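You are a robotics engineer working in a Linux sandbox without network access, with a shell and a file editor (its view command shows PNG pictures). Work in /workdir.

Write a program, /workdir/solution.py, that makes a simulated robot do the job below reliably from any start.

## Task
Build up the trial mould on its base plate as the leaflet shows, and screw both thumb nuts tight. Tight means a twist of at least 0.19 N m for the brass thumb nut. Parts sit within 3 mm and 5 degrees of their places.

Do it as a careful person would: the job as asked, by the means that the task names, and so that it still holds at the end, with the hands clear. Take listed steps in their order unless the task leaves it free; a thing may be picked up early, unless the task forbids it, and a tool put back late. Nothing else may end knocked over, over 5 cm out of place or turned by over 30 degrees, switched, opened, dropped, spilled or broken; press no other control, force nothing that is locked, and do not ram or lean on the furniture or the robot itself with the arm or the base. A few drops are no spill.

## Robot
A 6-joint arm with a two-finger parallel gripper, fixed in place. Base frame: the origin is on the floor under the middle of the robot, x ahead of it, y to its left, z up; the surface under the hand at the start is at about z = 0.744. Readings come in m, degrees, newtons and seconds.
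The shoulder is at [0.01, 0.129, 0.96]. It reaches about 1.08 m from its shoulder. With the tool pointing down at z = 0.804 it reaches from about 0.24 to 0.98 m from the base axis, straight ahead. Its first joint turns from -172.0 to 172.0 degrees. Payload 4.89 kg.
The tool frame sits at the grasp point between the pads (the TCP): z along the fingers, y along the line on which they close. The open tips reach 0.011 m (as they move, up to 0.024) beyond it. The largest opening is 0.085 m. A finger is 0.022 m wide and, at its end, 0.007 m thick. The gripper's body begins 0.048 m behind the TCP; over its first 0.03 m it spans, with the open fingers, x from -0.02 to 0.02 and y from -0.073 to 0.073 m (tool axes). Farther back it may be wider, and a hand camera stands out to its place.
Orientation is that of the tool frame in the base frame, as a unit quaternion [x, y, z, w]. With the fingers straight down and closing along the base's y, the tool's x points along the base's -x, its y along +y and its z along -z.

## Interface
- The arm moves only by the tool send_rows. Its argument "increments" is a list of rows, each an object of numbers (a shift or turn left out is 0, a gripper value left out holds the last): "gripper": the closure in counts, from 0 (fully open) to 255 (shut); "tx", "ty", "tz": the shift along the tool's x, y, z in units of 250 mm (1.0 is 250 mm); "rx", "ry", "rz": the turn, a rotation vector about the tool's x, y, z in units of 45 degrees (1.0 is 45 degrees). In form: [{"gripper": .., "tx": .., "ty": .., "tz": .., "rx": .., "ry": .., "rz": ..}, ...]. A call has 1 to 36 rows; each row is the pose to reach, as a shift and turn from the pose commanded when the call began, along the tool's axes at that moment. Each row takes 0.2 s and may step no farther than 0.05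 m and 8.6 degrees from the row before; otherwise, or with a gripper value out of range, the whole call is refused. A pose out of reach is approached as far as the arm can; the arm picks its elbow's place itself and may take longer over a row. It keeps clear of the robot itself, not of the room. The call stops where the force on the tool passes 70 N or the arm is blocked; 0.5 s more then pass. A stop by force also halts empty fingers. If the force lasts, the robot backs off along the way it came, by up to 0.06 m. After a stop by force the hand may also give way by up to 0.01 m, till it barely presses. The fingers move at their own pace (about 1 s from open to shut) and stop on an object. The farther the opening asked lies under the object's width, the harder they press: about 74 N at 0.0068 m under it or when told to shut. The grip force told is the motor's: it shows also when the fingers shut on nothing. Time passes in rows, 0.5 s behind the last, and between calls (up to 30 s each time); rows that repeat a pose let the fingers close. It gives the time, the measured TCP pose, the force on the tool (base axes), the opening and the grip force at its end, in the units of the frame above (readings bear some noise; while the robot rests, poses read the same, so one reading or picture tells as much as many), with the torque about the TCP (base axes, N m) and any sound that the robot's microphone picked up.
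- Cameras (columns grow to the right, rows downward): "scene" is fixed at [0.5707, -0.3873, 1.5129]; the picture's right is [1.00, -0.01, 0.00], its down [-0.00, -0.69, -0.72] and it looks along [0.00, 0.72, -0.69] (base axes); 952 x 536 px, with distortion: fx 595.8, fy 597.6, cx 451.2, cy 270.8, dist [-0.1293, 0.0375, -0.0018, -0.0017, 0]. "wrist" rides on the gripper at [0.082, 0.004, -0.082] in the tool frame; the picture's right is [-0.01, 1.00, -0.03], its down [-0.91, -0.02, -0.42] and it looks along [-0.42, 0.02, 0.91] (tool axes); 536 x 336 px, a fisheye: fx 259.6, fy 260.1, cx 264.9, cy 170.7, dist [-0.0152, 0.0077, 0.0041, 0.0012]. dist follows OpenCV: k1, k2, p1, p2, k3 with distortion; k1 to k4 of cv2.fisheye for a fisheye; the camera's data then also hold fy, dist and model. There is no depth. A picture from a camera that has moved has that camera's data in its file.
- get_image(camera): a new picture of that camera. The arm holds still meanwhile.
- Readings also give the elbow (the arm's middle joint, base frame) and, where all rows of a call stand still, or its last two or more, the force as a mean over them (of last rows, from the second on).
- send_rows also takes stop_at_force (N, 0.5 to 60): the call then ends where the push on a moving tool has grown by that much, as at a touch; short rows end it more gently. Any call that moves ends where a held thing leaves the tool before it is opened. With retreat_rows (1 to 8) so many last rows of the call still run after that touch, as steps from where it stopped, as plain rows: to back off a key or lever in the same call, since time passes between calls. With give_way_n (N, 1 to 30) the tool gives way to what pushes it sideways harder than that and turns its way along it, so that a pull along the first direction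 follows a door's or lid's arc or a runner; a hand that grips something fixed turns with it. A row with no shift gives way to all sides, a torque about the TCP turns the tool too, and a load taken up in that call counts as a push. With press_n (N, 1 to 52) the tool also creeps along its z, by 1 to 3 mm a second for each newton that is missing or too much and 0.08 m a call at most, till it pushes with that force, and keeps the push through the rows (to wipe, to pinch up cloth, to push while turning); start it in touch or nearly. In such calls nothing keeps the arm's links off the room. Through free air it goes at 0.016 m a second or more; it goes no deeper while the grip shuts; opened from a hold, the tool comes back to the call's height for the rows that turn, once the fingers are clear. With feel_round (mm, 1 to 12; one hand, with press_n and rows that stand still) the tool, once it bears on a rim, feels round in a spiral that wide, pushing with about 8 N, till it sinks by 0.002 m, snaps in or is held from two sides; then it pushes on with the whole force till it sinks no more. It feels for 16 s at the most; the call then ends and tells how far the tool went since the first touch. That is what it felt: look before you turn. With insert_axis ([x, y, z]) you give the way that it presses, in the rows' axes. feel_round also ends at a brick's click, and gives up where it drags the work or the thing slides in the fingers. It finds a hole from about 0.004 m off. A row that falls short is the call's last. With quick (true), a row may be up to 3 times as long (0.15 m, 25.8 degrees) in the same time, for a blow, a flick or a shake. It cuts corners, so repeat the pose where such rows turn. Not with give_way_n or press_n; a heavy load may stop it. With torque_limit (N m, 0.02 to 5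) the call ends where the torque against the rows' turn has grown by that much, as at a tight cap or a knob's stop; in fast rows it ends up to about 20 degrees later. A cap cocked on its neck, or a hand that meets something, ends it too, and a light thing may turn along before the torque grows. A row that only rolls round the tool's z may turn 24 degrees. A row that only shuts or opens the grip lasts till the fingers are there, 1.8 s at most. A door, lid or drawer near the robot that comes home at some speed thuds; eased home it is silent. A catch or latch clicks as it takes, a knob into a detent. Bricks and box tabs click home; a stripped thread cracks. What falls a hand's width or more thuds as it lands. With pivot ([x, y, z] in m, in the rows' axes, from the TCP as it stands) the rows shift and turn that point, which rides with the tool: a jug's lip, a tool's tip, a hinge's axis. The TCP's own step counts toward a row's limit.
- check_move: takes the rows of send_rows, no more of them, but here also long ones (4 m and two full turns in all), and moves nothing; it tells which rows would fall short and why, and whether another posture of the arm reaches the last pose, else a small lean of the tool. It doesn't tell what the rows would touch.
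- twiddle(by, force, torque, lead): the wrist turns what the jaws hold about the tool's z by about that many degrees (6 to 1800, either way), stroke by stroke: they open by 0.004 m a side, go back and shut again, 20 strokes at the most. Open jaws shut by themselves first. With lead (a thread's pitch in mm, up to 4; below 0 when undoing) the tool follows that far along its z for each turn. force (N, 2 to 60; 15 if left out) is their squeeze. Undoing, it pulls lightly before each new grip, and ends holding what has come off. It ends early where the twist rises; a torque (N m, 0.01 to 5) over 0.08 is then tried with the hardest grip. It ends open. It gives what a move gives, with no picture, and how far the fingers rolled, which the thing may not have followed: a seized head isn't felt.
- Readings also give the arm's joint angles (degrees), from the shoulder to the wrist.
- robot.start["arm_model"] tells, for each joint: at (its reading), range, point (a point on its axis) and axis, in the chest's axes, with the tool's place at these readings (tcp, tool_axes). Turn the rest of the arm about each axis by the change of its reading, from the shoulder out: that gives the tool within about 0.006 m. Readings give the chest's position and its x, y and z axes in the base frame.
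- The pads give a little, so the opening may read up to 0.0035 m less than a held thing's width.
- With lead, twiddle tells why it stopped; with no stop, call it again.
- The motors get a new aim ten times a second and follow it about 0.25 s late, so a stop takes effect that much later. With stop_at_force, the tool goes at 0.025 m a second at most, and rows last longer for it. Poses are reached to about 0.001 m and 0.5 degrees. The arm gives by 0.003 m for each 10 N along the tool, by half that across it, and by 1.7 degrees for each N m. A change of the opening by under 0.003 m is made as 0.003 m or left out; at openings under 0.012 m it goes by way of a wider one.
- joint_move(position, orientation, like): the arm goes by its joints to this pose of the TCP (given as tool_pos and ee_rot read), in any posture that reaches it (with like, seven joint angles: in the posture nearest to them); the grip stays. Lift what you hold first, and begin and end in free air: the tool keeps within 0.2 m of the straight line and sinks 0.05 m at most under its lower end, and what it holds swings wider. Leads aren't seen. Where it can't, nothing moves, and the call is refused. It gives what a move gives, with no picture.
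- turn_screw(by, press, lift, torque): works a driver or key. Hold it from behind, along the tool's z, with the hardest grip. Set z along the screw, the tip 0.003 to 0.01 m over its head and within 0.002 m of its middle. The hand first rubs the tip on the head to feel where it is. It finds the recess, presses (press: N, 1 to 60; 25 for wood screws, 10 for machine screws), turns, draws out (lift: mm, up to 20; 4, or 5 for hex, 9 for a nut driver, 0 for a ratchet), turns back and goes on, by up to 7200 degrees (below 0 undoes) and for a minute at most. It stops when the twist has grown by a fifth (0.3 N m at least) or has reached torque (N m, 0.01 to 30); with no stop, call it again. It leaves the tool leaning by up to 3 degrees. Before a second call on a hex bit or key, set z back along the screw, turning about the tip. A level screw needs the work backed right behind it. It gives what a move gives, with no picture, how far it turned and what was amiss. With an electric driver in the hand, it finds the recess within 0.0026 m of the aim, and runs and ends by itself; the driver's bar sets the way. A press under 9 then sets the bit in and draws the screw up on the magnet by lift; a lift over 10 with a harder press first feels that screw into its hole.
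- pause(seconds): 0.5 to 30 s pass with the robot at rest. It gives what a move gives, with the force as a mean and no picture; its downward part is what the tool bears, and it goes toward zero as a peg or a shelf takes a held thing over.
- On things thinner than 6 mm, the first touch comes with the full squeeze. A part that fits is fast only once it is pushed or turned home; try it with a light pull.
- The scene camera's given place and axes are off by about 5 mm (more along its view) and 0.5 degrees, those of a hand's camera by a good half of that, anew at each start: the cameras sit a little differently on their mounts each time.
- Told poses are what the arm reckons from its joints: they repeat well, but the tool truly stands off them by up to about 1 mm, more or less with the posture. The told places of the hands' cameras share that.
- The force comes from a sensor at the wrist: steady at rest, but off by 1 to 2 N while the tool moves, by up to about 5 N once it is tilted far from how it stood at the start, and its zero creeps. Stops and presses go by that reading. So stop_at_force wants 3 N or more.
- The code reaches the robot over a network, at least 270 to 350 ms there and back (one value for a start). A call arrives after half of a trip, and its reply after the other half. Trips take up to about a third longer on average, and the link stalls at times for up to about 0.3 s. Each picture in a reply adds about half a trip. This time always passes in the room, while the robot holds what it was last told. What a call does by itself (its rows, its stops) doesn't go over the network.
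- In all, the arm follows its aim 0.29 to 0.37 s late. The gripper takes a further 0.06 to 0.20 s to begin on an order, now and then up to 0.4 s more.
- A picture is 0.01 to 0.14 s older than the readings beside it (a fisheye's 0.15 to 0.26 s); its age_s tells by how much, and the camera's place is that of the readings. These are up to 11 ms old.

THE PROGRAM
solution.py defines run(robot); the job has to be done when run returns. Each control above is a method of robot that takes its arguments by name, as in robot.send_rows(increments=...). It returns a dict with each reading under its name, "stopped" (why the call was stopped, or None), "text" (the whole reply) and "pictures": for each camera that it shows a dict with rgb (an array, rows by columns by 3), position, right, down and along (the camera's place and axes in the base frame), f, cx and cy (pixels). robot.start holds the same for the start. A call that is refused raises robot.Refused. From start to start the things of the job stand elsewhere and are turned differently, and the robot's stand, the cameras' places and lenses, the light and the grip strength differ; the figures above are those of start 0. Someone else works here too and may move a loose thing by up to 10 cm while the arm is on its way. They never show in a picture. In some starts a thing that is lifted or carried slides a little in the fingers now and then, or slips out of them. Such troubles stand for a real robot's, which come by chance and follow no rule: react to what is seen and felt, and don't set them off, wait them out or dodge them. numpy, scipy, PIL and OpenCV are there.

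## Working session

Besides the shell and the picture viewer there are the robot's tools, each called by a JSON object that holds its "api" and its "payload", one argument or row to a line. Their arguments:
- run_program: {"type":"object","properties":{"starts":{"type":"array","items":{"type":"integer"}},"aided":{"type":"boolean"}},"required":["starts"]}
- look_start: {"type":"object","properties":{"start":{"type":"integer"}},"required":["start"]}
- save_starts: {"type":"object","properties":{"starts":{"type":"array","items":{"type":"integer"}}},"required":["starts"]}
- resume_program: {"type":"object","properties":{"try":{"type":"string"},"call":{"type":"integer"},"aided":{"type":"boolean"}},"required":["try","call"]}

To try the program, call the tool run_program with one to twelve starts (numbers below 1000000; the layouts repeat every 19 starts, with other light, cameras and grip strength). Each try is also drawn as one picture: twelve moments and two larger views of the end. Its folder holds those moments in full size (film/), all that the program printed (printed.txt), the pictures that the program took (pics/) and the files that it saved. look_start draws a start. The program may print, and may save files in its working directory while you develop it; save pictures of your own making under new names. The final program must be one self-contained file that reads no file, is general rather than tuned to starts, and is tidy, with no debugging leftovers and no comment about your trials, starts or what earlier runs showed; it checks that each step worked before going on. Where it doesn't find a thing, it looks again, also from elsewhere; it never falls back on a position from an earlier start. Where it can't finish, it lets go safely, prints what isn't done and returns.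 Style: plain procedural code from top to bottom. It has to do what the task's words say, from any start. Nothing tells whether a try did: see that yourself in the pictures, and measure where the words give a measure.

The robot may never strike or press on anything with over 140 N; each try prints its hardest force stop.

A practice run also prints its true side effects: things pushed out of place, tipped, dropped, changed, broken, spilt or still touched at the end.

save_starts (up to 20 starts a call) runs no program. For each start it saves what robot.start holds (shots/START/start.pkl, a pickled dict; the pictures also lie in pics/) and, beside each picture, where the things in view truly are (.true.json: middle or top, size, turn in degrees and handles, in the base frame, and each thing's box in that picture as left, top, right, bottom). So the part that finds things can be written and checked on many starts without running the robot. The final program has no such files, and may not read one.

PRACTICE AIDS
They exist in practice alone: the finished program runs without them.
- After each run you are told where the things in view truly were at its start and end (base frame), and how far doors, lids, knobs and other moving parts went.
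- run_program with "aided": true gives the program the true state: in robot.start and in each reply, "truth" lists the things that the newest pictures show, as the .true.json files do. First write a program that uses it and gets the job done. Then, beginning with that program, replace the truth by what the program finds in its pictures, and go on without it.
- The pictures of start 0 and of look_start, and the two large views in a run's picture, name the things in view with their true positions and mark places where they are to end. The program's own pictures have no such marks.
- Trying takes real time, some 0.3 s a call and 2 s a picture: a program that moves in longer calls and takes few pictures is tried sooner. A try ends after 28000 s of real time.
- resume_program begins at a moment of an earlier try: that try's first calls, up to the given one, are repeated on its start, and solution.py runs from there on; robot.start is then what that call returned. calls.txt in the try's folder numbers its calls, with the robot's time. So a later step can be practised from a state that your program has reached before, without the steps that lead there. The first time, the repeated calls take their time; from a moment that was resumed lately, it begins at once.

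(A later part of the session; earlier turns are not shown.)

```bash
cd /workdir && cat src/a_head.py src/b_vision.py
```

```text
"""Builds up the trial mould on its base plate and tightens both thumb nuts.

Lengths are in mm and angles in degrees. A pose is a 4 x 4 matrix in the robot's base frame. A part's
frame lies in the middle of its underside; the base plate's frame lies in the middle of its top.
"""
from itertools import product

import cv2
import numpy as np
from numpy.linalg import inv, norm
from scipy import ndimage
from scipy.spatial.transform import Rotation

# The kit at its nominal size; the size of the kit at hand is measured on its base plate.
POSTS = [(-52, 0), (52, 0)]
STUDS = [(-80, 16), (80, -16)]
DOWELS = [(-80, -16), (80, 16)]
PIN_SEATS = [(-23, 12), (23, 12), (-23, -12), (23, -12)]
BOLTS = [(-105, -30), (-105, 30), (105, -30), (105, 30)]
RACK_SEATS = [(-86.5, 0), (-52.5, 0), (-18.5, 0), (15.5, 0)]
RACK_SPARES = [(53.3, 0), (87.1, 0)]
BASE_HEIGHT, POST_TOP, STUD_TOP, PIN_TOP, RACK_FLOOR = 15.0, 65.5, 97.0, 90.0, 11.0

# boxes: x, y, half x, half y, low, high; cones: x, y, lower radius, upper radius, low, high;
# holes: x, y, z, radius; pockets: x, y, z, half x, half y
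SHAPES = {
    "base": {"boxes": [(0, 0, 114.2, 41.3, -BASE_HEIGHT, 0)],
             "cones": [(x, y, 3.85, 3.85, 0, POST_TOP) for x, y in POSTS]
             + [(x, y, 3.85, 3.85, 0, STUD_TOP) for x, y in STUDS]
             + [(x, y, 3.8, 2.7, 0, 12) for x, y in DOWELS]
             + [(x, y, 4.6, 4.6, 0, 3.5) for x, y in BOLTS]},
    "rack": {"boxes": [(0, 0, 114.8, 22, 0, 19.3)],
             "holes": [(x, y, 19.3, 6.9) for x, y in RACK_SEATS] + [(x, y, 19.3, 5.2) for x, y in RACK_SPARES]},
    "stop collar": {"cones": [(0, 0, 9.75, 9.75, 0, 10)], "holes": [(0, 0, z, 4.05) for z in (0, 10)]},
    "ejector plate": {"boxes": [(0, 0, 63, 25, 0, 12)],
                      "holes": [(x, y, z, 4.2) for x, y in POSTS for z in (0, 12)] + [(x, y, 12, 6.9) for x, y in PIN_SEATS]},
    "ejector pin": {"cones": [(0, 0, 3.95, 3.95, 4.5, 69), (0, 0, 6.5, 6.5, 0, 4.5), (0, 0, 3.95, 2.9, 69, 73)]},
    "retainer plate": {"boxes": [(0, 0, 63, 25, 0, 10)],
                       "holes": [(x, y, z, 4.2) for x, y in POSTS + PIN_SEATS for z in (0, 10)]},
    "return spring": {"cones": [(0, 0, 8.8, 8.8, 0, 26)], "holes": [(0, 0, z, 4.45) for z in (0, 26)]},
    "riser block": {"boxes": [(0, 0, 11.9, 28.9, 0, 59)], "holes": [(0, y, z, 4.3) for y in (-16, 16) for z in (0, 59)]},
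    "core plate": {"boxes": [(0, 0, 92, 29, 0, 20)], "pockets": [(x, 0, 20, 17.2, 22.3) for x in (-23, 23)],
                   "holes": [(x, y, 20, 4.3) for x, y in POSTS] + [(x, y, 20, 4.0) for x, y in STUDS]
                   + [(x, y, 20, 4.85) for x, y in DOWELS] + [(x, y, 0, 4.3) for x, y in POSTS + STUDS + PIN_SEATS]},
    "core insert": {"boxes": [(0, 0, 16.9, 22, 0, 20.7)], "holes": [(0, y, z, 4.4) for y in (-12, 12) for z in (0, 20.7)]},
    "thumb nut": {"cones": [(0, 0, 12.4, 12.4, 7, 15.5), (0, 0, 7.3, 7.3, 0, 7)], "holes": [(0, 0, z, 4.05) for z in (0, 15.5)]},
    "leader pin": {"cones": [(0, 0, 5.95, 5.95, 15, 40.5), (0, 0, 4.6, 4.9, 0, 12), (0, 0, 7.45, 7.45, 12, 15),
                             (0, 0, 5.95, 4.1, 40.5, 47.8)]},
}
COLOURS = {"base": "grey", "rack": "white", "stop collar": "warm", "ejector plate": "dark", "ejector pin": "white",
           "retainer plate": "red", "return spring": "blue", "riser block": "grey", "core plate": "white",
           "core insert": "warm", "thumb nut": "warm", "leader pin": "black"}
EITHER_WAY_UP = ("stop collar", "retainer plate", "return spring", "riser block", "core insert")
# The leaflet's steps: the part, its places, the height of its seat, and the height at which it meets its guides.
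STEPS = [("stop collar", POSTS, 0, POST_TOP),
         ("ejector plate", [(0, 0)], 10, POST_TOP),
         ("ejector pin", PIN_SEATS, 17, 22),
         ("retainer plate", [(0, 0)], 22, PIN_TOP),
         ("return spring", POSTS, 32, POST_TOP),
         ("riser block", [(-80, 0), (80, 0)], 0, STUD_TOP),
         ("core plate", [(0, 0)], 59, STUD_TOP),
         ("core insert", [(-23, 0), (23, 0)], 69, PIN_TOP),
         ("thumb nut", STUDS, 79, STUD_TOP),
         ("leader pin", DOWELS, 67, 79)]
# The height of the finger tips over the underside of a part that is held to be fitted.
GRIP_HEIGHTS = {"stop collar": 1.8, "ejector plate": 2.5, "ejector pin": 55, "retainer plate": 2.2, "return spring": 10,
                "riser block": 37, "core plate": 4, "core insert": 12, "thumb nut": 5, "leader pin": 24}
HAND = {"boxes": [(0, 0, 20, 40, -78, -50), (0, 0, 32, 40, -110, -78), (81.5, 0, 16.5, 15, -118, -85),
                  (-45, 0, 13, 20, -125, -88)]}

BENCH_ABOUT = 744.0
WORK_MIDDLE, WORK_HALF = (500.0, 100.0), 650.0  # a square round what the arm can reach
CLUTTER_HEIGHT = 265.0  # taken for anything on the bench whose height hasn't been measured
LOW_CLUTTER = 120.0  # a measured thing counts as this tall at least
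LEAFLET_SLOPE = 2.2  # the leaflet leans back on its stand, and is no steeper than this
SAFE_HEIGHT = 310.0  # of the TCP over the bench, above all that stands there
TRAVEL_HEIGHT = 66.0  # of the fingers and what they hold, above the loose parts
MAP_PITCH = 5.0
HULL_PITCH = 2.5
REACH_SPARE = 6.0
ROLL_LIMIT = 171.0
OPEN = 85.0
REGRIP_COST = 40.0  # of a grasp after which the part has to be set down and taken anew
TURN_OVER_COST = 400.0  # of each quarter turn that then still parts it from standing upright
DOWN = np.diag([-1.0, 1.0, -1.0])
FISHEYE_HALF_ANGLE = 0.99  # radians
EDGE_CONTRAST = 7.0
FOUND = 0.42  # the least score of a find
SEEN = 0.35  # the share of a part's outline that a picture has to show
STILL_THERE = 0.42
SEATED = 2.5
PATIENCE = 25  # tries in a row that fit no further part
NUT_TWIST = 0.3  # N m, with a margin over the 0.19 that counts as tight

STATE = {}


# ---------------------------------------------------------------- geometry

def rotvec(vector):
    return cv2.Rodrigues(np.asarray(vector, float))[0]


def rot(axis, degrees):
    return rotvec(np.eye(3)["xyz".index(axis)] * np.radians(degrees))


def turning(start, end):
    """The least rotation that takes one unit vector to another."""
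    axis = np.cross(start, end)
    return rotvec(axis * np.arctan2(norm(axis), np.dot(start, end)) / (norm(axis) + 1e-12))


def frame(position, axes=np.eye(3)):
    pose = np.eye(4)
    pose[:3, :3], pose[:3, 3] = axes, position
    return pose


def apply(pose, points):
    return np.asarray(points, float) @ pose[:3, :3].T + pose[:3, 3]


def yaw_of(pose):
    return np.degrees(np.arctan2(pose[1, 0], pose[0, 0]))


def wrap(degrees, period=360.0):
    return (degrees + period / 2) % period - period / 2


# ---------------------------------------------------------------- cameras

def make_view(picture, opening=None):
    """A picture with its camera's data; opening is that of the fingers, for the wrist camera."""
    u, _, vt = np.linalg.svd(np.column_stack([picture["right"], picture["down"], picture["along"]]))
    return {"rgb": np.ascontiguousarray(picture["rgb"], np.uint8),
            "told": frame(1000 * np.asarray(picture["position"], float), u @ vt),
            "f": np.array([picture["f"], picture.get("fy", picture["f"])]),
            "c": np.array([picture["cx"], picture["cy"]]),
            "dist": np.append(picture.get("dist", []), np.zeros(5)),
            "fisheye": picture.get("model") == "fisheye",
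            "opening": opening}


def camera_pose(view):
    return view["told"] if view["opening"] is None else view["told"] @ STATE["camera_fix"]


def tool_pose(view):
    return view["told"] @ inv(STATE["mount"])


def to_pixels(view, points):
    """Pixels of points that are given in the camera's frame."""
    k = view["dist"]
    if view["fisheye"]:
        r = np.hypot(points[..., 0], points[..., 1]) + 1e-9
        t = np.arctan2(r, points[..., 2])
        t2 = t * t
        bent = t * (1 + t2 * (k[0] + t2 * (k[1] + t2 * (k[2] + t2 * k[3]))))
        flat = points[..., :2] * (np.where(t < FISHEYE_HALF_ANGLE, bent, t + 2) / r)[..., None]
    else:
        depth = np.maximum(points[..., 2], 1.0)
        x, y = points[..., 0] / depth, points[..., 1] / depth
        r2 = np.minimum(x * x + y * y, 1.5)
        a = 1 + r2 * (k[0] + r2 * (k[1] + r2 * k[4]))
        flat = np.stack([x * a + 2 * k[2] * x * y + k[3] * (r2 + 2 * x * x),
                         y * a + 2 * k[3] * x * y + k[2] * (r2 + 2 * y * y)], -1)
    return flat * view["f"] + view["c"]


def project(view, points):
    return to_pixels(view, apply(inv(camera_pose(view)), points))


def in_picture(view, pixels, margin=3):
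    rows, cols = view["rgb"].shape[:2]
    return ((pixels[..., 0] > margin) & (pixels[..., 0] < cols - 1 - margin)
            & (pixels[..., 1] > margin) & (pixels[..., 1] < rows - 1 - margin))


def sample(image, pixels):
    grid = np.clip(pixels, -10, 5000).astype(np.float32)
    if grid.ndim == 2:
        return cv2.remap(image, grid[None], None, cv2.INTER_LINEAR)[0]
    return cv2.remap(image, grid, None, cv2.INTER_LINEAR)


# ---------------------------------------------------------------- shapes and their outlines

def tip_reach(opening):
    """How far the finger tips stand beyond the TCP."""
    return float(np.interp(opening, [6, 18, 35, 52, 69, 85], [24.0, 23.9, 23.0, 20.4, 16.4, 10.8]))


def finger_shape(opening, grow):
    tip, half, boxes = tip_reach(opening), opening / 2, []
    for side in (-1, 1):
        for half_x, inner, outer, near, far in ((11, half, half + 8, tip - 40, tip),
                                                (8, half, half + 15, tip - 50, tip - 5),
                                                (20, half + 1, half + 35, -75, tip - 38),
                                                (14, 30, 53 + half / 2, -55, -34),
                                                (14, 30, 68, -95, -53)):
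            boxes.append((0, side * (inner + outer) / 2, half_x + grow, (outer - inner) / 2 + grow, near, far + grow))
    return {"boxes": boxes}


def hidden_by(shape, points, eye):
    """Which points the shape hides from the eye, all in the shape's frame."""
    way = eye - points
    way = np.where(np.abs(way) < 1e-6, 1e-6, way)
    least = 0.6 / norm(way, axis=-1)
    hidden = np.zeros(points.shape[:-1], bool)
    for x, y, half_x, half_y, low, high in shape.get("boxes", []):
        a = ([x - half_x, y - half_y, low] - points) / way
        b = ([x + half_x, y + half_y, high] - points) / way
        hidden |= np.maximum(a, b).min(-1) - np.maximum(np.minimum(a, b).max(-1), 0) > least
    flat = (way[..., :2] ** 2).sum(-1)
    for x, y, r_low, r_high, low, high in shape.get("cones", []):
        off = points[..., :2] - [x, y]
        mid = -(off * way[..., :2]).sum(-1) / flat
        half = np.sqrt(np.maximum(mid ** 2 - ((off ** 2).sum(-1) - (min(r_low, r_high) - 0.05) ** 2) / flat, 0))
        a, b = (low - points[..., 2]) / way[..., 2], (high - points[..., 2]) / way[..., 2]
        enter = np.maximum(np.maximum(mid - half, np.minimum(a, b)), 0)
        hidden |= np.minimum(mid + half, np.maximum(a, b)) - enter > least
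    return hidden


def line_edge(a, b, weight):
    a, b = np.asarray(a, float), np.asarray(b, float)
    count = int(np.clip(norm(b - a) / 2.5, 2, 24))
    along = (np.arange(count) + 1.0) / (count + 1)
    return a + along[:, None] * (b - a), np.tile((b - a) / norm(b - a), (count, 1)), np.full(count, float(weight))


def circle_edge(x, y, z, radius, weight):
    count = 16 if radius < 7.5 else 32
    angle = (np.arange(count) + 0.5) * 2 * np.pi / count
    c, s, zero = np.cos(angle), np.sin(angle), np.zeros(count)
    return np.column_stack([x + radius * c, y + radius * s, z + zero]), np.column_stack([-s, c, zero]), weight + zero


def box_edges(box, eye):
    """The edges of the faces in view. A face seen at a grazing angle blurs its edges, which then count little."""
    x, y, half_x, half_y, low, high = box
    centre, half = np.array([x, y, (low + high) / 2]), np.array([half_x, half_y, (high - low) / 2])
    edges = []
    for i, j, k in ((0, 1, 2), (1, 2, 0), (2, 0, 1)):
        for sj in (-1, 1):
            for sk in (-1, 1):
                middle, along = centre.copy(), np.eye(3)[i] * half[i]
                middle[[j, k]] += sj * half[j], sk * half[k]
                way = (eye - middle) / norm(eye - middle) ** 2
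                spans = (2 * half[k] * sj * way[j], 2 * half[j] * sk * way[k])
                if max(spans) > 0:
                    grazing = any(0 < span < 0.011 for span in spans)
                    edges.append(line_edge(middle - along, middle + along, 0.15 if grazing else 0.7))
    return edges


def cone_edges(cone, eye):
    x, y, r_low, r_high, low, high = cone
    edges = [circle_edge(x, y, high, r_high, 1.0), circle_edge(x, y, low, r_low, 0.5)]
    toward, distance = np.arctan2(eye[1] - y, eye[0] - x), np.hypot(eye[1] - y, eye[0] - x)
    ratio = (r_low + (r_high - r_low) * (eye[2] - low) / (high - low)) / max(distance, 1e-6)
    if abs(ratio) < 1:
        for angle in (toward - np.arccos(ratio), toward + np.arccos(ratio)):
            c, s = np.cos(angle), np.sin(angle)
            edges.append(line_edge([x + r_low * c, y + r_low * s, low], [x + r_high * c, y + r_high * s, high], 1.0))
    return edges


def outline(shape, eye):
    """Points, tangents and weights of the shape's edges that the eye sees, in the shape's frame."""
    edges = []
    for box in shape.get("boxes", []):
        edges += box_edges(box, eye)
    for cone in shape.get("cones", []):
        edges += cone_edges(cone, eye)
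    for x, y, z, radius in shape.get("holes", []):
        edges.append(circle_edge(x, y, z, radius, 1.5))
    for x, y, z, half_x, half_y in shape.get("pockets", []):
        corners = [(x + i * half_x, y + j * half_y, z) for i, j in ((1, 1), (-1, 1), (-1, -1), (1, -1), (1, 1))]
        edges += [line_edge(a, b, 0.5) for a, b in zip(corners, corners[1:])]
    points, tangents, weights = (np.concatenate(column) for column in zip(*edges))
    seen = ~hidden_by(shape, points, eye)
    return points[seen], tangents[seen], weights[seen]


def visible_outline(view, shape, pose, others=()):
    """The outline less what the fingers and the other (shape, pose) pairs hide; also its pixels and their normals."""
    eye = camera_pose(view)[:3, 3]
    points, tangents, weights = outline(shape, apply(inv(pose), eye))
    world = apply(pose, points)
    pixels = project(view, world)
    step = project(view, apply(pose, points + 0.1 * tangents)) - pixels
    seen = in_picture(view, pixels) & (norm(step, axis=1) > 0.01) & (norm(step, axis=1) < 5)
    covers = list(others)
    if view["opening"] is not None:
        covers.append((finger_shape(view["opening"], 1.0), tool_pose(view)))
    for cover, where in covers:
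        seen &= ~hidden_by(cover, apply(inv(where), world), apply(inv(where), eye))
    normals = step[seen][:, ::-1] * [1, -1] / norm(step[seen], axis=1)[:, None]
    return points[seen], weights[seen], pixels[seen], normals


# ---------------------------------------------------------------- fitting shapes to pictures

def smooth_image(view):
    if "smooth" not in view:
        view["smooth"] = cv2.GaussianBlur(255 * (view["rgb"].astype(np.float32) / 255) ** 0.8, (0, 0), 0.6)
    return view["smooth"]


def nearest_edges(view, pixels, normals, reach):
    """For each pixel the offset along its normal to the likeliest edge, and that edge's strength from 0 to 1."""
    steps = np.arange(-reach - 1.0, reach + 1.01, 0.5)
    line = pixels[:, None] + steps[None, :, None] * normals[:, None]
    beside = 0.7 * (normals[:, ::-1] * [1, -1])[:, None]
    profile = sum(sample(smooth_image(view), line + k * beside) for k in (-1, 0, 1)) / 3
    slope = norm(profile[:, 2:] - profile[:, :-2], axis=2)
    before, middle, after, at = slope[:, :-2], slope[:, 1:-1], slope[:, 2:], steps[2:-2]
    strength = middle ** 2 / (middle ** 2 + EDGE_CONTRAST ** 2)
    merit = (middle >= before) & (middle > after)
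    merit = merit * strength * middle ** 0.5 * np.exp(-0.8 * (at / reach) ** 2)
    pick = np.arange(len(pixels)), merit.argmax(1)
    bend = np.minimum(before[pick] - 2 * middle[pick] + after[pick], -1e-6)
    offsets = at[pick[1]] + 0.5 * np.clip(0.5 * (before[pick] - after[pick]) / bend, -0.5, 0.5)
    return offsets, strength[pick] * (merit[pick] > 0)


def match_edges(view, shape, pose, reach, others=()):
    points, weights, pixels, normals = visible_outline(view, shape, pose, others)
    if len(points) < 4:
        return None
    offsets, strength = nearest_edges(view, pixels, normals, reach)
    return {"view": view, "points": points, "normals": normals, "found": pixels + offsets[:, None] * normals,
            "offsets": offsets, "weights": weights, "strength": strength}


def edge_errors(match, to_camera, scale=1.0):
    pixels = to_pixels(match["view"], apply(to_camera, match["points"] * scale))
    return np.clip(((pixels - match["found"]) * match["normals"]).sum(1), -30, 30)


def solve(errors, weights, values, spread, tolerance):
    """Robust Gauss-Newton steps. spread is how far each value may be expected from zero; 0 holds it there."""
    free = np.flatnonzero(spread)
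    now = errors(values)
    slopes = np.column_stack([(errors(values + 1e-4 * spread[i] * np.eye(len(values))[i]) - now) * 1e4 for i in free])
    slopes[np.abs(slopes).max(1) > 1e4] = 0
    change = np.zeros(len(free))
    for widen in (3, 2, 1.4, 1, 1):
        trust = weights / (1 + ((now + slopes @ change) / (widen * tolerance)) ** 2) ** 2
        normal = slopes.T @ (slopes * trust[:, None]) + np.eye(len(free))
        change = -np.linalg.solve(normal, slopes.T @ (trust * now) + values[free] / spread[free])
    values = values.copy()
    values[free] += change * spread[free]
    return values


def agreement(matches):
    """The share of the outline that lies on edges in the pictures."""
    if not matches:
        return 0.0
    hit = sum((m["weights"] * m["strength"] * np.exp(-0.5 * (m["offsets"] / 0.8) ** 2)).sum() for m in matches)
    return float(hit / (sum(m["weights"].sum() for m in matches) + 2))


def fit_pose(views, shape, guess, spread, reaches=(5, 3, 2, 2), others=(), axes=np.eye(3)):
    """Moves the shape onto its edges in the views. spread: shifts (mm) and turns (degrees) allowed along axes."""
    spread = np.concatenate([spread[:3], np.radians(spread[3:])])
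    values = np.zeros(6)

    def moved(v):
        return frame(guess[:3, 3] + axes @ v[:3], rotvec(axes @ v[3:]) @ guess[:3, :3])

    def matched(reach):
        return [m for m in (match_edges(view, shape, moved(values), reach, others) for view in views) if m]

    for reach in reaches:
        matches = matched(reach)
        if not matches:
            return guess, 0.0
        backs = [inv(camera_pose(m["view"])) for m in matches]
        values = solve(lambda v: np.concatenate([edge_errors(m, b @ moved(v)) for m, b in zip(matches, backs)]),
                       np.concatenate([m["weights"] * m["strength"] for m in matches]), values, spread, 0.4 * reach)
    return moved(values), agreement(matched(2))
```

```bash
cd /workdir && dev/build.sh dev/dbg.py dev/inject.py && cat src/c_find.py src/d_motion.py
```

```text
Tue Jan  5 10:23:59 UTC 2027
# ---------------------------------------------------------------- finding things

def shape_of(kind, scale=None):
    scale = scale or STATE["scale"]
    return {name: scale * np.array(items, float) for name, items in SHAPES[kind].items()}


def is_round(kind):
    return "boxes" not in SHAPES[kind]


def height_of(kind):
    shape = shape_of(kind)
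    return max(item[5] for name in ("boxes", "cones") for item in shape.get(name, []))


def rises(value, low, high):
    return np.clip((value - low) / (high - low), 0, 1)


def bench_colour(view):
    """The commonest blue or green in the picture, which is that of the bench's top."""
    if "bench" not in view:
        rgb = cv2.blur(view["rgb"], (3, 3))[::3, ::3].reshape(-1, 3).astype(np.float32) + 4
        cool = rgb[(rgb[:, 1:].max(1) > 1.3 * rgb[:, 0]) & (rgb[:, 2] > 1.04 * rgb[:, 0]) & (rgb.max(1) > 60)]
        view["bench"] = np.median(cool if len(cool) > 50 else rgb, axis=0)
    return view["bench"]


def colour_map(view, colour):
    """How well each pixel has that colour, from 0 to 1."""
    if ("colour", colour) not in view:
        rgb, bench = cv2.GaussianBlur(view["rgb"].astype(np.float32), (0, 0), 0.7) + 4, bench_colour(view)
        r, g, b = rgb[..., 0], rgb[..., 1], rgb[..., 2]
        light = rgb.sum(2) / bench.sum()
        redder, bluer = np.log(r / g * bench[1] / bench[0]), np.log(b / g * bench[1] / bench[2])
        pale = rises(rgb.min(2) / rgb.max(2), 0.5, 0.65) * rises(redder, 0.1, 0.25)
        if colour == "bench":
            match = rises(np.hypot(0.6 * redder, bluer), 0.15, 0.08) * rises(light, 0.42, 0.55) * rises(light, 1.9, 1.6)
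        elif colour == "grey":
            match = pale * rises(light, 0.4, 0.6)
        elif colour == "white":
            match = pale * rises(light, 1.0, 1.3)
        elif colour == "dark":
            match = pale * rises(light, 1.5, 1.1)
        elif colour == "black":
            match = rises(rgb.max(2) / bench.max(), 0.65, 0.4)
        elif colour == "red":
            match = rises(r / np.maximum(g, b), 1.4, 1.9)
        elif colour == "warm":
            match = rises(np.minimum(r, 1.3 * g) / b, 1.05, 1.35) * rises(r / g, 0.75, 0.9) * rises(light, 0.4, 0.6)
        else:
            match = rises(bluer, 0.08, 0.2) * rises(b / r, 1.3, 1.6)
        view["colour", colour] = match.astype(np.float32)
    return view["colour", colour]


def plane_grid(centre, half, pitch, z):
    steps = np.arange(-round(half / pitch), round(half / pitch) + 1) * pitch
    x, y = np.meshgrid(centre[0] + steps, centre[1] + steps)
    return np.dstack([x, y, np.full_like(x, z)])


def clear_of_fingers(view):
    """1 where the picture shows the room, 0 where it shows the fingers or nothing."""
    if "clear" not in view:
        clear = np.zeros(view["rgb"].shape[:2], np.float32)
        clear[2:-2, 2:-2] = 1
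        if view["opening"] is not None:
            clear *= 1 - silhouettes(view, [(finger_shape(view["opening"], 2.0), tool_pose(view))])
        view["clear"] = clear
    return view["clear"]


def plane_evidence(views, grid, pitch, colour):
    """Edge directions (as doubled angles) and colour on a level plane, as means over the views."""
    directions, tint, total = np.zeros(grid.shape[:2] + (2,), np.float32), 0.0, 0.0
    for view in views:
        pixels = project(view, grid)
        way = camera_pose(view)[:3, 3] - grid
        sharpness = view["f"][0] * way[..., 2] / (way ** 2).sum(2)
        weight = cv2.erode(sample(clear_of_fingers(view), pixels), np.ones((3, 3)))
        weight = (weight * np.minimum(sharpness, 1.2) ** 2).astype(np.float32)
        flat = cv2.GaussianBlur(sample(smooth_image(view), pixels), (0, 0), 0.6)
        dx, dy = (cv2.Sobel(flat, cv2.CV_32F, *order, scale=0.125) for order in ((1, 0), (0, 1)))
        xx, yy, xy = (dx * dx).sum(2), (dy * dy).sum(2), (dx * dy).sum(2)
        level = 0.7 * (xx + yy) + 0.3 * cv2.dilate(xx + yy, np.ones((3, 3))) + (2.5 * pitch) ** 2
        directions += np.dstack([xx - yy, 2 * xy]) * (weight / level)[..., None]
        tint = tint + weight * sample(colour_map(view, colour), pixels)
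        total = total + weight
    total = np.maximum(total, 0.05)
    return directions / total[..., None], tint / total


def top_template(shape, yaw, pitch):
    """The edge directions of a shape's top face, as a picture that weighs outline and holes alike."""
    if "boxes" in shape:
        half_x, half_y = shape["boxes"][0][2:4]
        u, v = np.arange(-half_x + 1, half_x), np.arange(-half_y + 1, half_y)
        rim = np.concatenate([u + 1j * half_y, u - 1j * half_y, half_x + 1j * v, -half_x + 1j * v])
        groups = [(rim, np.where(np.arange(len(rim)) < 2 * len(u), 1j, 1))]
    else:
        ring = np.exp(2j * np.pi * np.arange(64) / 64)
        groups = [(shape["cones"][0][3] * ring, ring)]
    ring = np.exp(2j * np.pi * np.arange(24) / 24)
    spots = shape["holes"][shape["holes"][:, 2] > 0] if "holes" in shape else shape["cones"][-len(BOLTS):]
    groups.append((np.concatenate([s[0] + 1j * s[1] + s[3] * ring for s in spots]), np.tile(ring, len(spots))))
    turn = np.exp(1j * np.radians(yaw))
    half = int(np.abs(groups[0][0]).max() / pitch) + 3
    template = np.zeros((2 * half + 1, 2 * half + 1), complex)
    for points, normals in groups:
        cells = points * turn / pitch + half * (1 + 1j)
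        np.add.at(template, (np.rint(cells.imag).astype(int), np.rint(cells.real).astype(int)),
                  (normals * turn) ** 2 * 0.5 / len(points))
    return np.dstack([template.real, template.imag]).astype(np.float32)


def ring_mean(image, inner, outer, pitch):
    radius = norm(plane_grid((0, 0), outer + pitch, pitch, 0), axis=2)
    kernel = ((radius >= inner) & (radius <= outer)).astype(np.float32)
    return cv2.filter2D(image.astype(np.float32), -1, kernel / kernel.sum())


def peaks(score, count, apart):
    tops = np.argwhere((score == ndimage.maximum_filter(score, apart)) & (score > 0.08))
    return [tuple(top) for top in sorted(tops, key=lambda top: -score[tuple(top)])[:count]]


def flat_top_guesses(views, kind, centre, half, floor, count, scale=None):
    """(score, pose) for the likeliest places of a part with a flat top, by matching its top face."""
    shape = shape_of(kind, scale)
    body = (shape["boxes"] if "boxes" in shape else shape["cones"])[0]
    pitch = 1.6 if body[2] < 75 else 2.5 if half < WORK_HALF else 3.5
    grid = plane_grid(centre, half + max(body[2:4]), pitch, floor + body[5])
    directions, tint = plane_evidence(views, grid, pitch, COLOURS[kind])
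    if "boxes" in shape:
        yaws = np.linspace(0, 180, int(np.clip(2.4 * max(body[2:4]) / pitch, 30, 90)), endpoint=False)
        tint = ring_mean(tint, 0, 0.8 * min(body[2:4]), pitch)
    else:
        yaws, tint = [0], ring_mean(tint, 0.55 * body[3], 0.9 * body[3], pitch)
    best, best_yaw = np.zeros(grid.shape[:2]), np.zeros(grid.shape[:2])
    for yaw in yaws:
        template = top_template(shape, yaw, pitch)
        score = np.pad(cv2.matchTemplate(directions, template, cv2.TM_CCORR), len(template) // 2)
        best_yaw[score > best] = yaw
        best = np.maximum(best, score)
    best *= rises(tint, 0.1, 0.6)
    return [(best[top], frame([*grid[top][:2], floor], rot("z", best_yaw[top]))) for top in peaks(best, count, 9)]


def leader_pin_guesses(views, centre, half, floor, count):
    """(score, pose) for the likeliest places of a slim, black, upright pin."""
    pitch, layers = 1.6, []
    for z in STATE["scale"] * np.array([6, 15, 25, 35]):
        grid = plane_grid(centre, half, pitch, floor + z)
        black = plane_evidence(views, grid, pitch, "black")[1]
        layers.append(ring_mean(black, 0, 3.5, pitch) - ring_mean(black, 12, 17, pitch))
    score = (np.mean(layers, 0) + np.min(layers, 0)) / 2
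    return [(score[top], frame([*grid[top][:2], floor])) for top in peaks(score, count, 13)]


def standing_spread(kind, height=0.0):
    return [4, 4, height, 0, 0, 3 if "boxes" in SHAPES[kind] else 0]


def find_standing(views, kind, centre, half, count=1):
    """(score, pose) for things of that kind that stand on the bench, the likeliest first."""
    if kind == "leader pin":
        guesses = leader_pin_guesses(views, centre, half, STATE["bench"], count + 4)
    else:
        guesses = flat_top_guesses(views, kind, centre, half, STATE["bench"], count + 4)
    found = []
    for score, guess in guesses:
        pose, agreed = fit_pose(nearest_views(views, guess), shape_of(kind), guess, standing_spread(kind), (3, 2, 2))
        found.append((float(np.sqrt(score * agreed)), pose))
    return sorted(found, key=lambda item: -item[0])


def fit_base_roughly(views, centre, half, rises_by=(0,)):
    """(score, pose, scale) of the likeliest base plate, over the sizes and heights that it may have."""
    best = (0.0, None, 1.0)
    for scale in np.arange(0.88, 1.15, 0.04):
        for rise in rises_by:
            top = STATE["bench"] + rise + scale * BASE_HEIGHT
            for score, pose in flat_top_guesses(views, "base", centre, half, top, 1, scale):
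                best = max(best, (score, pose, scale), key=lambda found: found[0])
    return best


# ---------------------------------------------------------------- the arm

def measure_arm(start):
    """Link lengths from the arm's model."""
    model = start["arm_model"]
    points, tcp = 1000 * np.array(model["point"]), 1000 * np.array(model["tcp"])
    side, along = np.array(model["axis"][1]), np.array(model["axis"][6])
    return {"shoulder": points[0] + 1000 * np.array(start["chest position"]),
            "upper": norm(np.cross(points[3] - points[1], side)), "fore": norm(np.cross(points[4] - points[3], side)),
            "aside": (points[5] - points[0]) @ side, "wrist": norm(np.cross(points[6] - points[5], along)),
            "hand": (tcp - points[5]) @ along}


def arm_posture(pose):
    """Where the arm's joints stand for a tool pose; spare is the reach that is left, roll the last joint's angle."""
    arm = STATE["arm"]
    hand = pose[:3, 3] - arm["hand"] * pose[:3, 2]
    x, y, _ = hand - arm["shoulder"]
    heading = np.arctan2(y, x) - np.arcsin(min(1.0, arm["aside"] / np.hypot(x, y)))
    side = np.array([-np.sin(heading), np.cos(heading), 0])
    out = np.cross(pose[:3, 2], side)
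    out /= norm(out)
    middle = hand - arm["wrist"] * out
    wrist = middle - arm["aside"] * side
    span = norm(wrist - arm["shoulder"])
    way = (wrist - arm["shoulder"]) / span
    ahead = min((span ** 2 + arm["upper"] ** 2 - arm["fore"] ** 2) / (2 * span), arm["upper"])
    return {"hand": hand, "middle": middle, "wrist": wrist, "side": side, "out": out, "heading": np.degrees(heading),
            "elbow": arm["shoulder"] + ahead * way + np.sqrt(arm["upper"] ** 2 - ahead ** 2) * np.cross(way, side),
            "spare": arm["upper"] + arm["fore"] - span,
            "roll": np.degrees(np.arctan2(pose[:3, 1] @ out, pose[:3, 1] @ side))}


def reachable(pose, spare=REACH_SPARE):
    posture = arm_posture(pose)
    return posture["spare"] >= spare and abs(posture["roll"]) <= ROLL_LIMIT


def within_reach(pose):
    """The pose, drawn toward the robot as far as the arm needs it."""
    pose = pose.copy()
    for _ in range(20):
        missing = REACH_SPARE - arm_posture(pose)["spare"]
        if missing < 0.5:
            break
        way = (pose[:3, 3] - STATE["arm"]["shoulder"])[:2]
        pose[:2, 3] -= missing * way / norm(way)
    return pose


def heading_to(position):
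    return arm_posture(frame([position[0], position[1], 0], DOWN))["heading"]


def pointing(yaw, pitch=0.0, lean=0.0):
    """Tool axes with the camera looking toward yaw. pitch turns its view downward; lean tips the closing line."""
    return rot("z", yaw) @ rot("x", lean) @ rot("y", pitch) @ DOWN


def angles_of(pose):
    """Yaw (counted on from the arm's heading, so that it never winds past the last joint's end), pitch and lean."""
    yaw, lean, pitch = Rotation.from_matrix(pose[:3, :3] @ DOWN).as_euler("ZXY", degrees=True)
    posture = arm_posture(pose)
    expected = posture["heading"] - posture["roll"]
    return np.array([expected + wrap(yaw - expected), pitch, lean])


def shifted(pose, shift):
    return frame(pose[:3, 3] + shift, pose[:3, :3])


def at_height(pose, z):
    return shifted(pose, [0, 0, z - pose[2, 3]])


def poses_between(start, end, step=45.0):
    first, last = angles_of(start), angles_of(end)
    turn = abs(last[0] - first[0]) + norm(last[1:] - first[1:])
    count = int(max(1, np.ceil(norm(end[:3, 3] - start[:3, 3]) / step), np.ceil(turn / 8.0)))
    return [frame(start[:3, 3] + t * (end[:3, 3] - start[:3, 3]), pointing(*(first + t * (last - first))))
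            for t in np.arange(1, count + 1) / count]


# ---------------------------------------------------------------- moving

def note(reply):
    STATE["reply"] = reply
    STATE["pose"] = frame(1000 * np.array(reply["tool_pos"]), Rotation.from_quat(reply["ee_rot"]).as_matrix())
    STATE["opening"] = 1000 * reply["width"]
    STATE["force"] = np.array(reply["ft_force"])
    heard(reply)  #D
    held = STATE["held"]
    if held and ("left the tool" in str(reply.get("stopped")) or STATE["opening"] < held["opening"] - 4):
        log('DROPPED', held['kind'], (STATE["pose"] @ held["pose"])[:3, 3] - [0, 0, STATE['bench']], STATE['opening'])  #D
        lose(add_part(held["kind"], at_height(STATE["pose"] @ held["pose"], STATE["bench"])))
        STATE["held"] = None
    return reply


def counts_for(opening):
    return float(np.interp(opening, [0, 8.5, 11.3, 18.2, 25.3, 35.0, 55.2, 75.2, 85], [255, 229, 220, 200, 180, 150, 90, 30, 0]))


def nearest_on(way):
    """The pose on a way that lies nearest to the tool."""
    fine = [way[0]] + [pose for a, b in zip(way, way[1:]) for pose in poses_between(a, b, 0.25)]
    return min(fine, key=lambda pose: norm(pose[:3, 3] - STATE["pose"][:3, 3]))


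def send(poses, opening=None, **options):
    """Goes through the poses, a row for each. True if nothing stopped the arm and no row fell short."""
    for first in range(0, len(poses), 36):
        batch, rows, before = poses[first:first + 36], [], STATE["aim"]
        for pose in batch:
            step = inv(before) @ pose
            values = [*step[:3, 3] / 250, *Rotation.from_matrix(step[:3, :3]).as_rotvec(degrees=True) / 45]
            rows.append({name: float(value) for name, value in zip(("tx", "ty", "tz", "rx", "ry", "rz"), values)})
            if opening is not None:
                rows[-1]["gripper"] = counts_for(opening)
        reply = note(STATE["robot"].send_rows(increments=rows, **options))
        if reply["stopped"] or "out of reach" in reply["text"]:
            if 'as much as was asked' not in str(reply['stopped']): log('   STOP', reply['stopped'])  #D
            STATE["aim"] = nearest_on([before] + batch) if "row's line" in reply["text"] else STATE["pose"]
            return False
        STATE["aim"] = STATE["pose"] if "press_n" in options or "give_way_n" in options else batch[-1]
    return True


def move(pose, opening=None, step=45.0, **options):
    return send(poses_between(STATE["aim"], pose, step), opening, **options)


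def turn_between(start, end):
    return Rotation.from_matrix(end[:3, :3] @ start[:3, :3].T).as_rotvec(degrees=True)


def mend_aim():
    """A free arm comes to rest within half a step of its aim; what lies beyond that is an error in our record of it."""
    aim = STATE["aim"]
    shift, turn = STATE["pose"][:3, 3] - aim[:3, 3], turn_between(aim, STATE["pose"])
    shift, turn = shift - np.clip(shift, -0.55, 0.55), turn - np.clip(turn, -0.38, 0.38)
    if norm(shift[:2]) > 0.25 or norm(turn) > .1: log('   mend', shift, turn)  #D
    STATE["aim"] = frame(aim[:3, 3] + shift, rotvec(np.radians(turn)) @ aim[:3, :3])


def rest(seconds=0.5):
    note(STATE["robot"].pause(seconds=seconds))
    mend_aim()


def set_opening(opening):
    send([STATE["aim"]], opening)


def look():
    """A picture of the wrist camera with the arm at rest."""
    rest()
    view = make_view(STATE["robot"].get_image(camera="wrist")["pictures"]["wrist"], STATE["opening"])
    STATE["mounts"].append(inv(STATE["pose"]) @ view["told"])
    mounts = np.array(STATE["mounts"])
    STATE["mount"] = frame(mounts[:, :3, 3].mean(0), Rotation.from_matrix(mounts[:, :3, :3]).mean().as_matrix())
    return view


def look_from_scene():
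    return make_view(STATE["robot"].get_image(camera="scene")["pictures"]["scene"])


def begin(robot):
    STATE.clear()
    STATE.update(robot=robot, arm=measure_arm(robot.start), camera_fix=np.eye(4), mounts=[], bench=BENCH_ABOUT, scale=1.0,
                 loose=[], fitted=[], unsure=[], held=None)
    note(robot.start)
    STATE["aim"] = STATE["pose"]
    STATE["mount"] = inv(STATE["pose"]) @ make_view(robot.start["pictures"]["wrist"])["told"]
```

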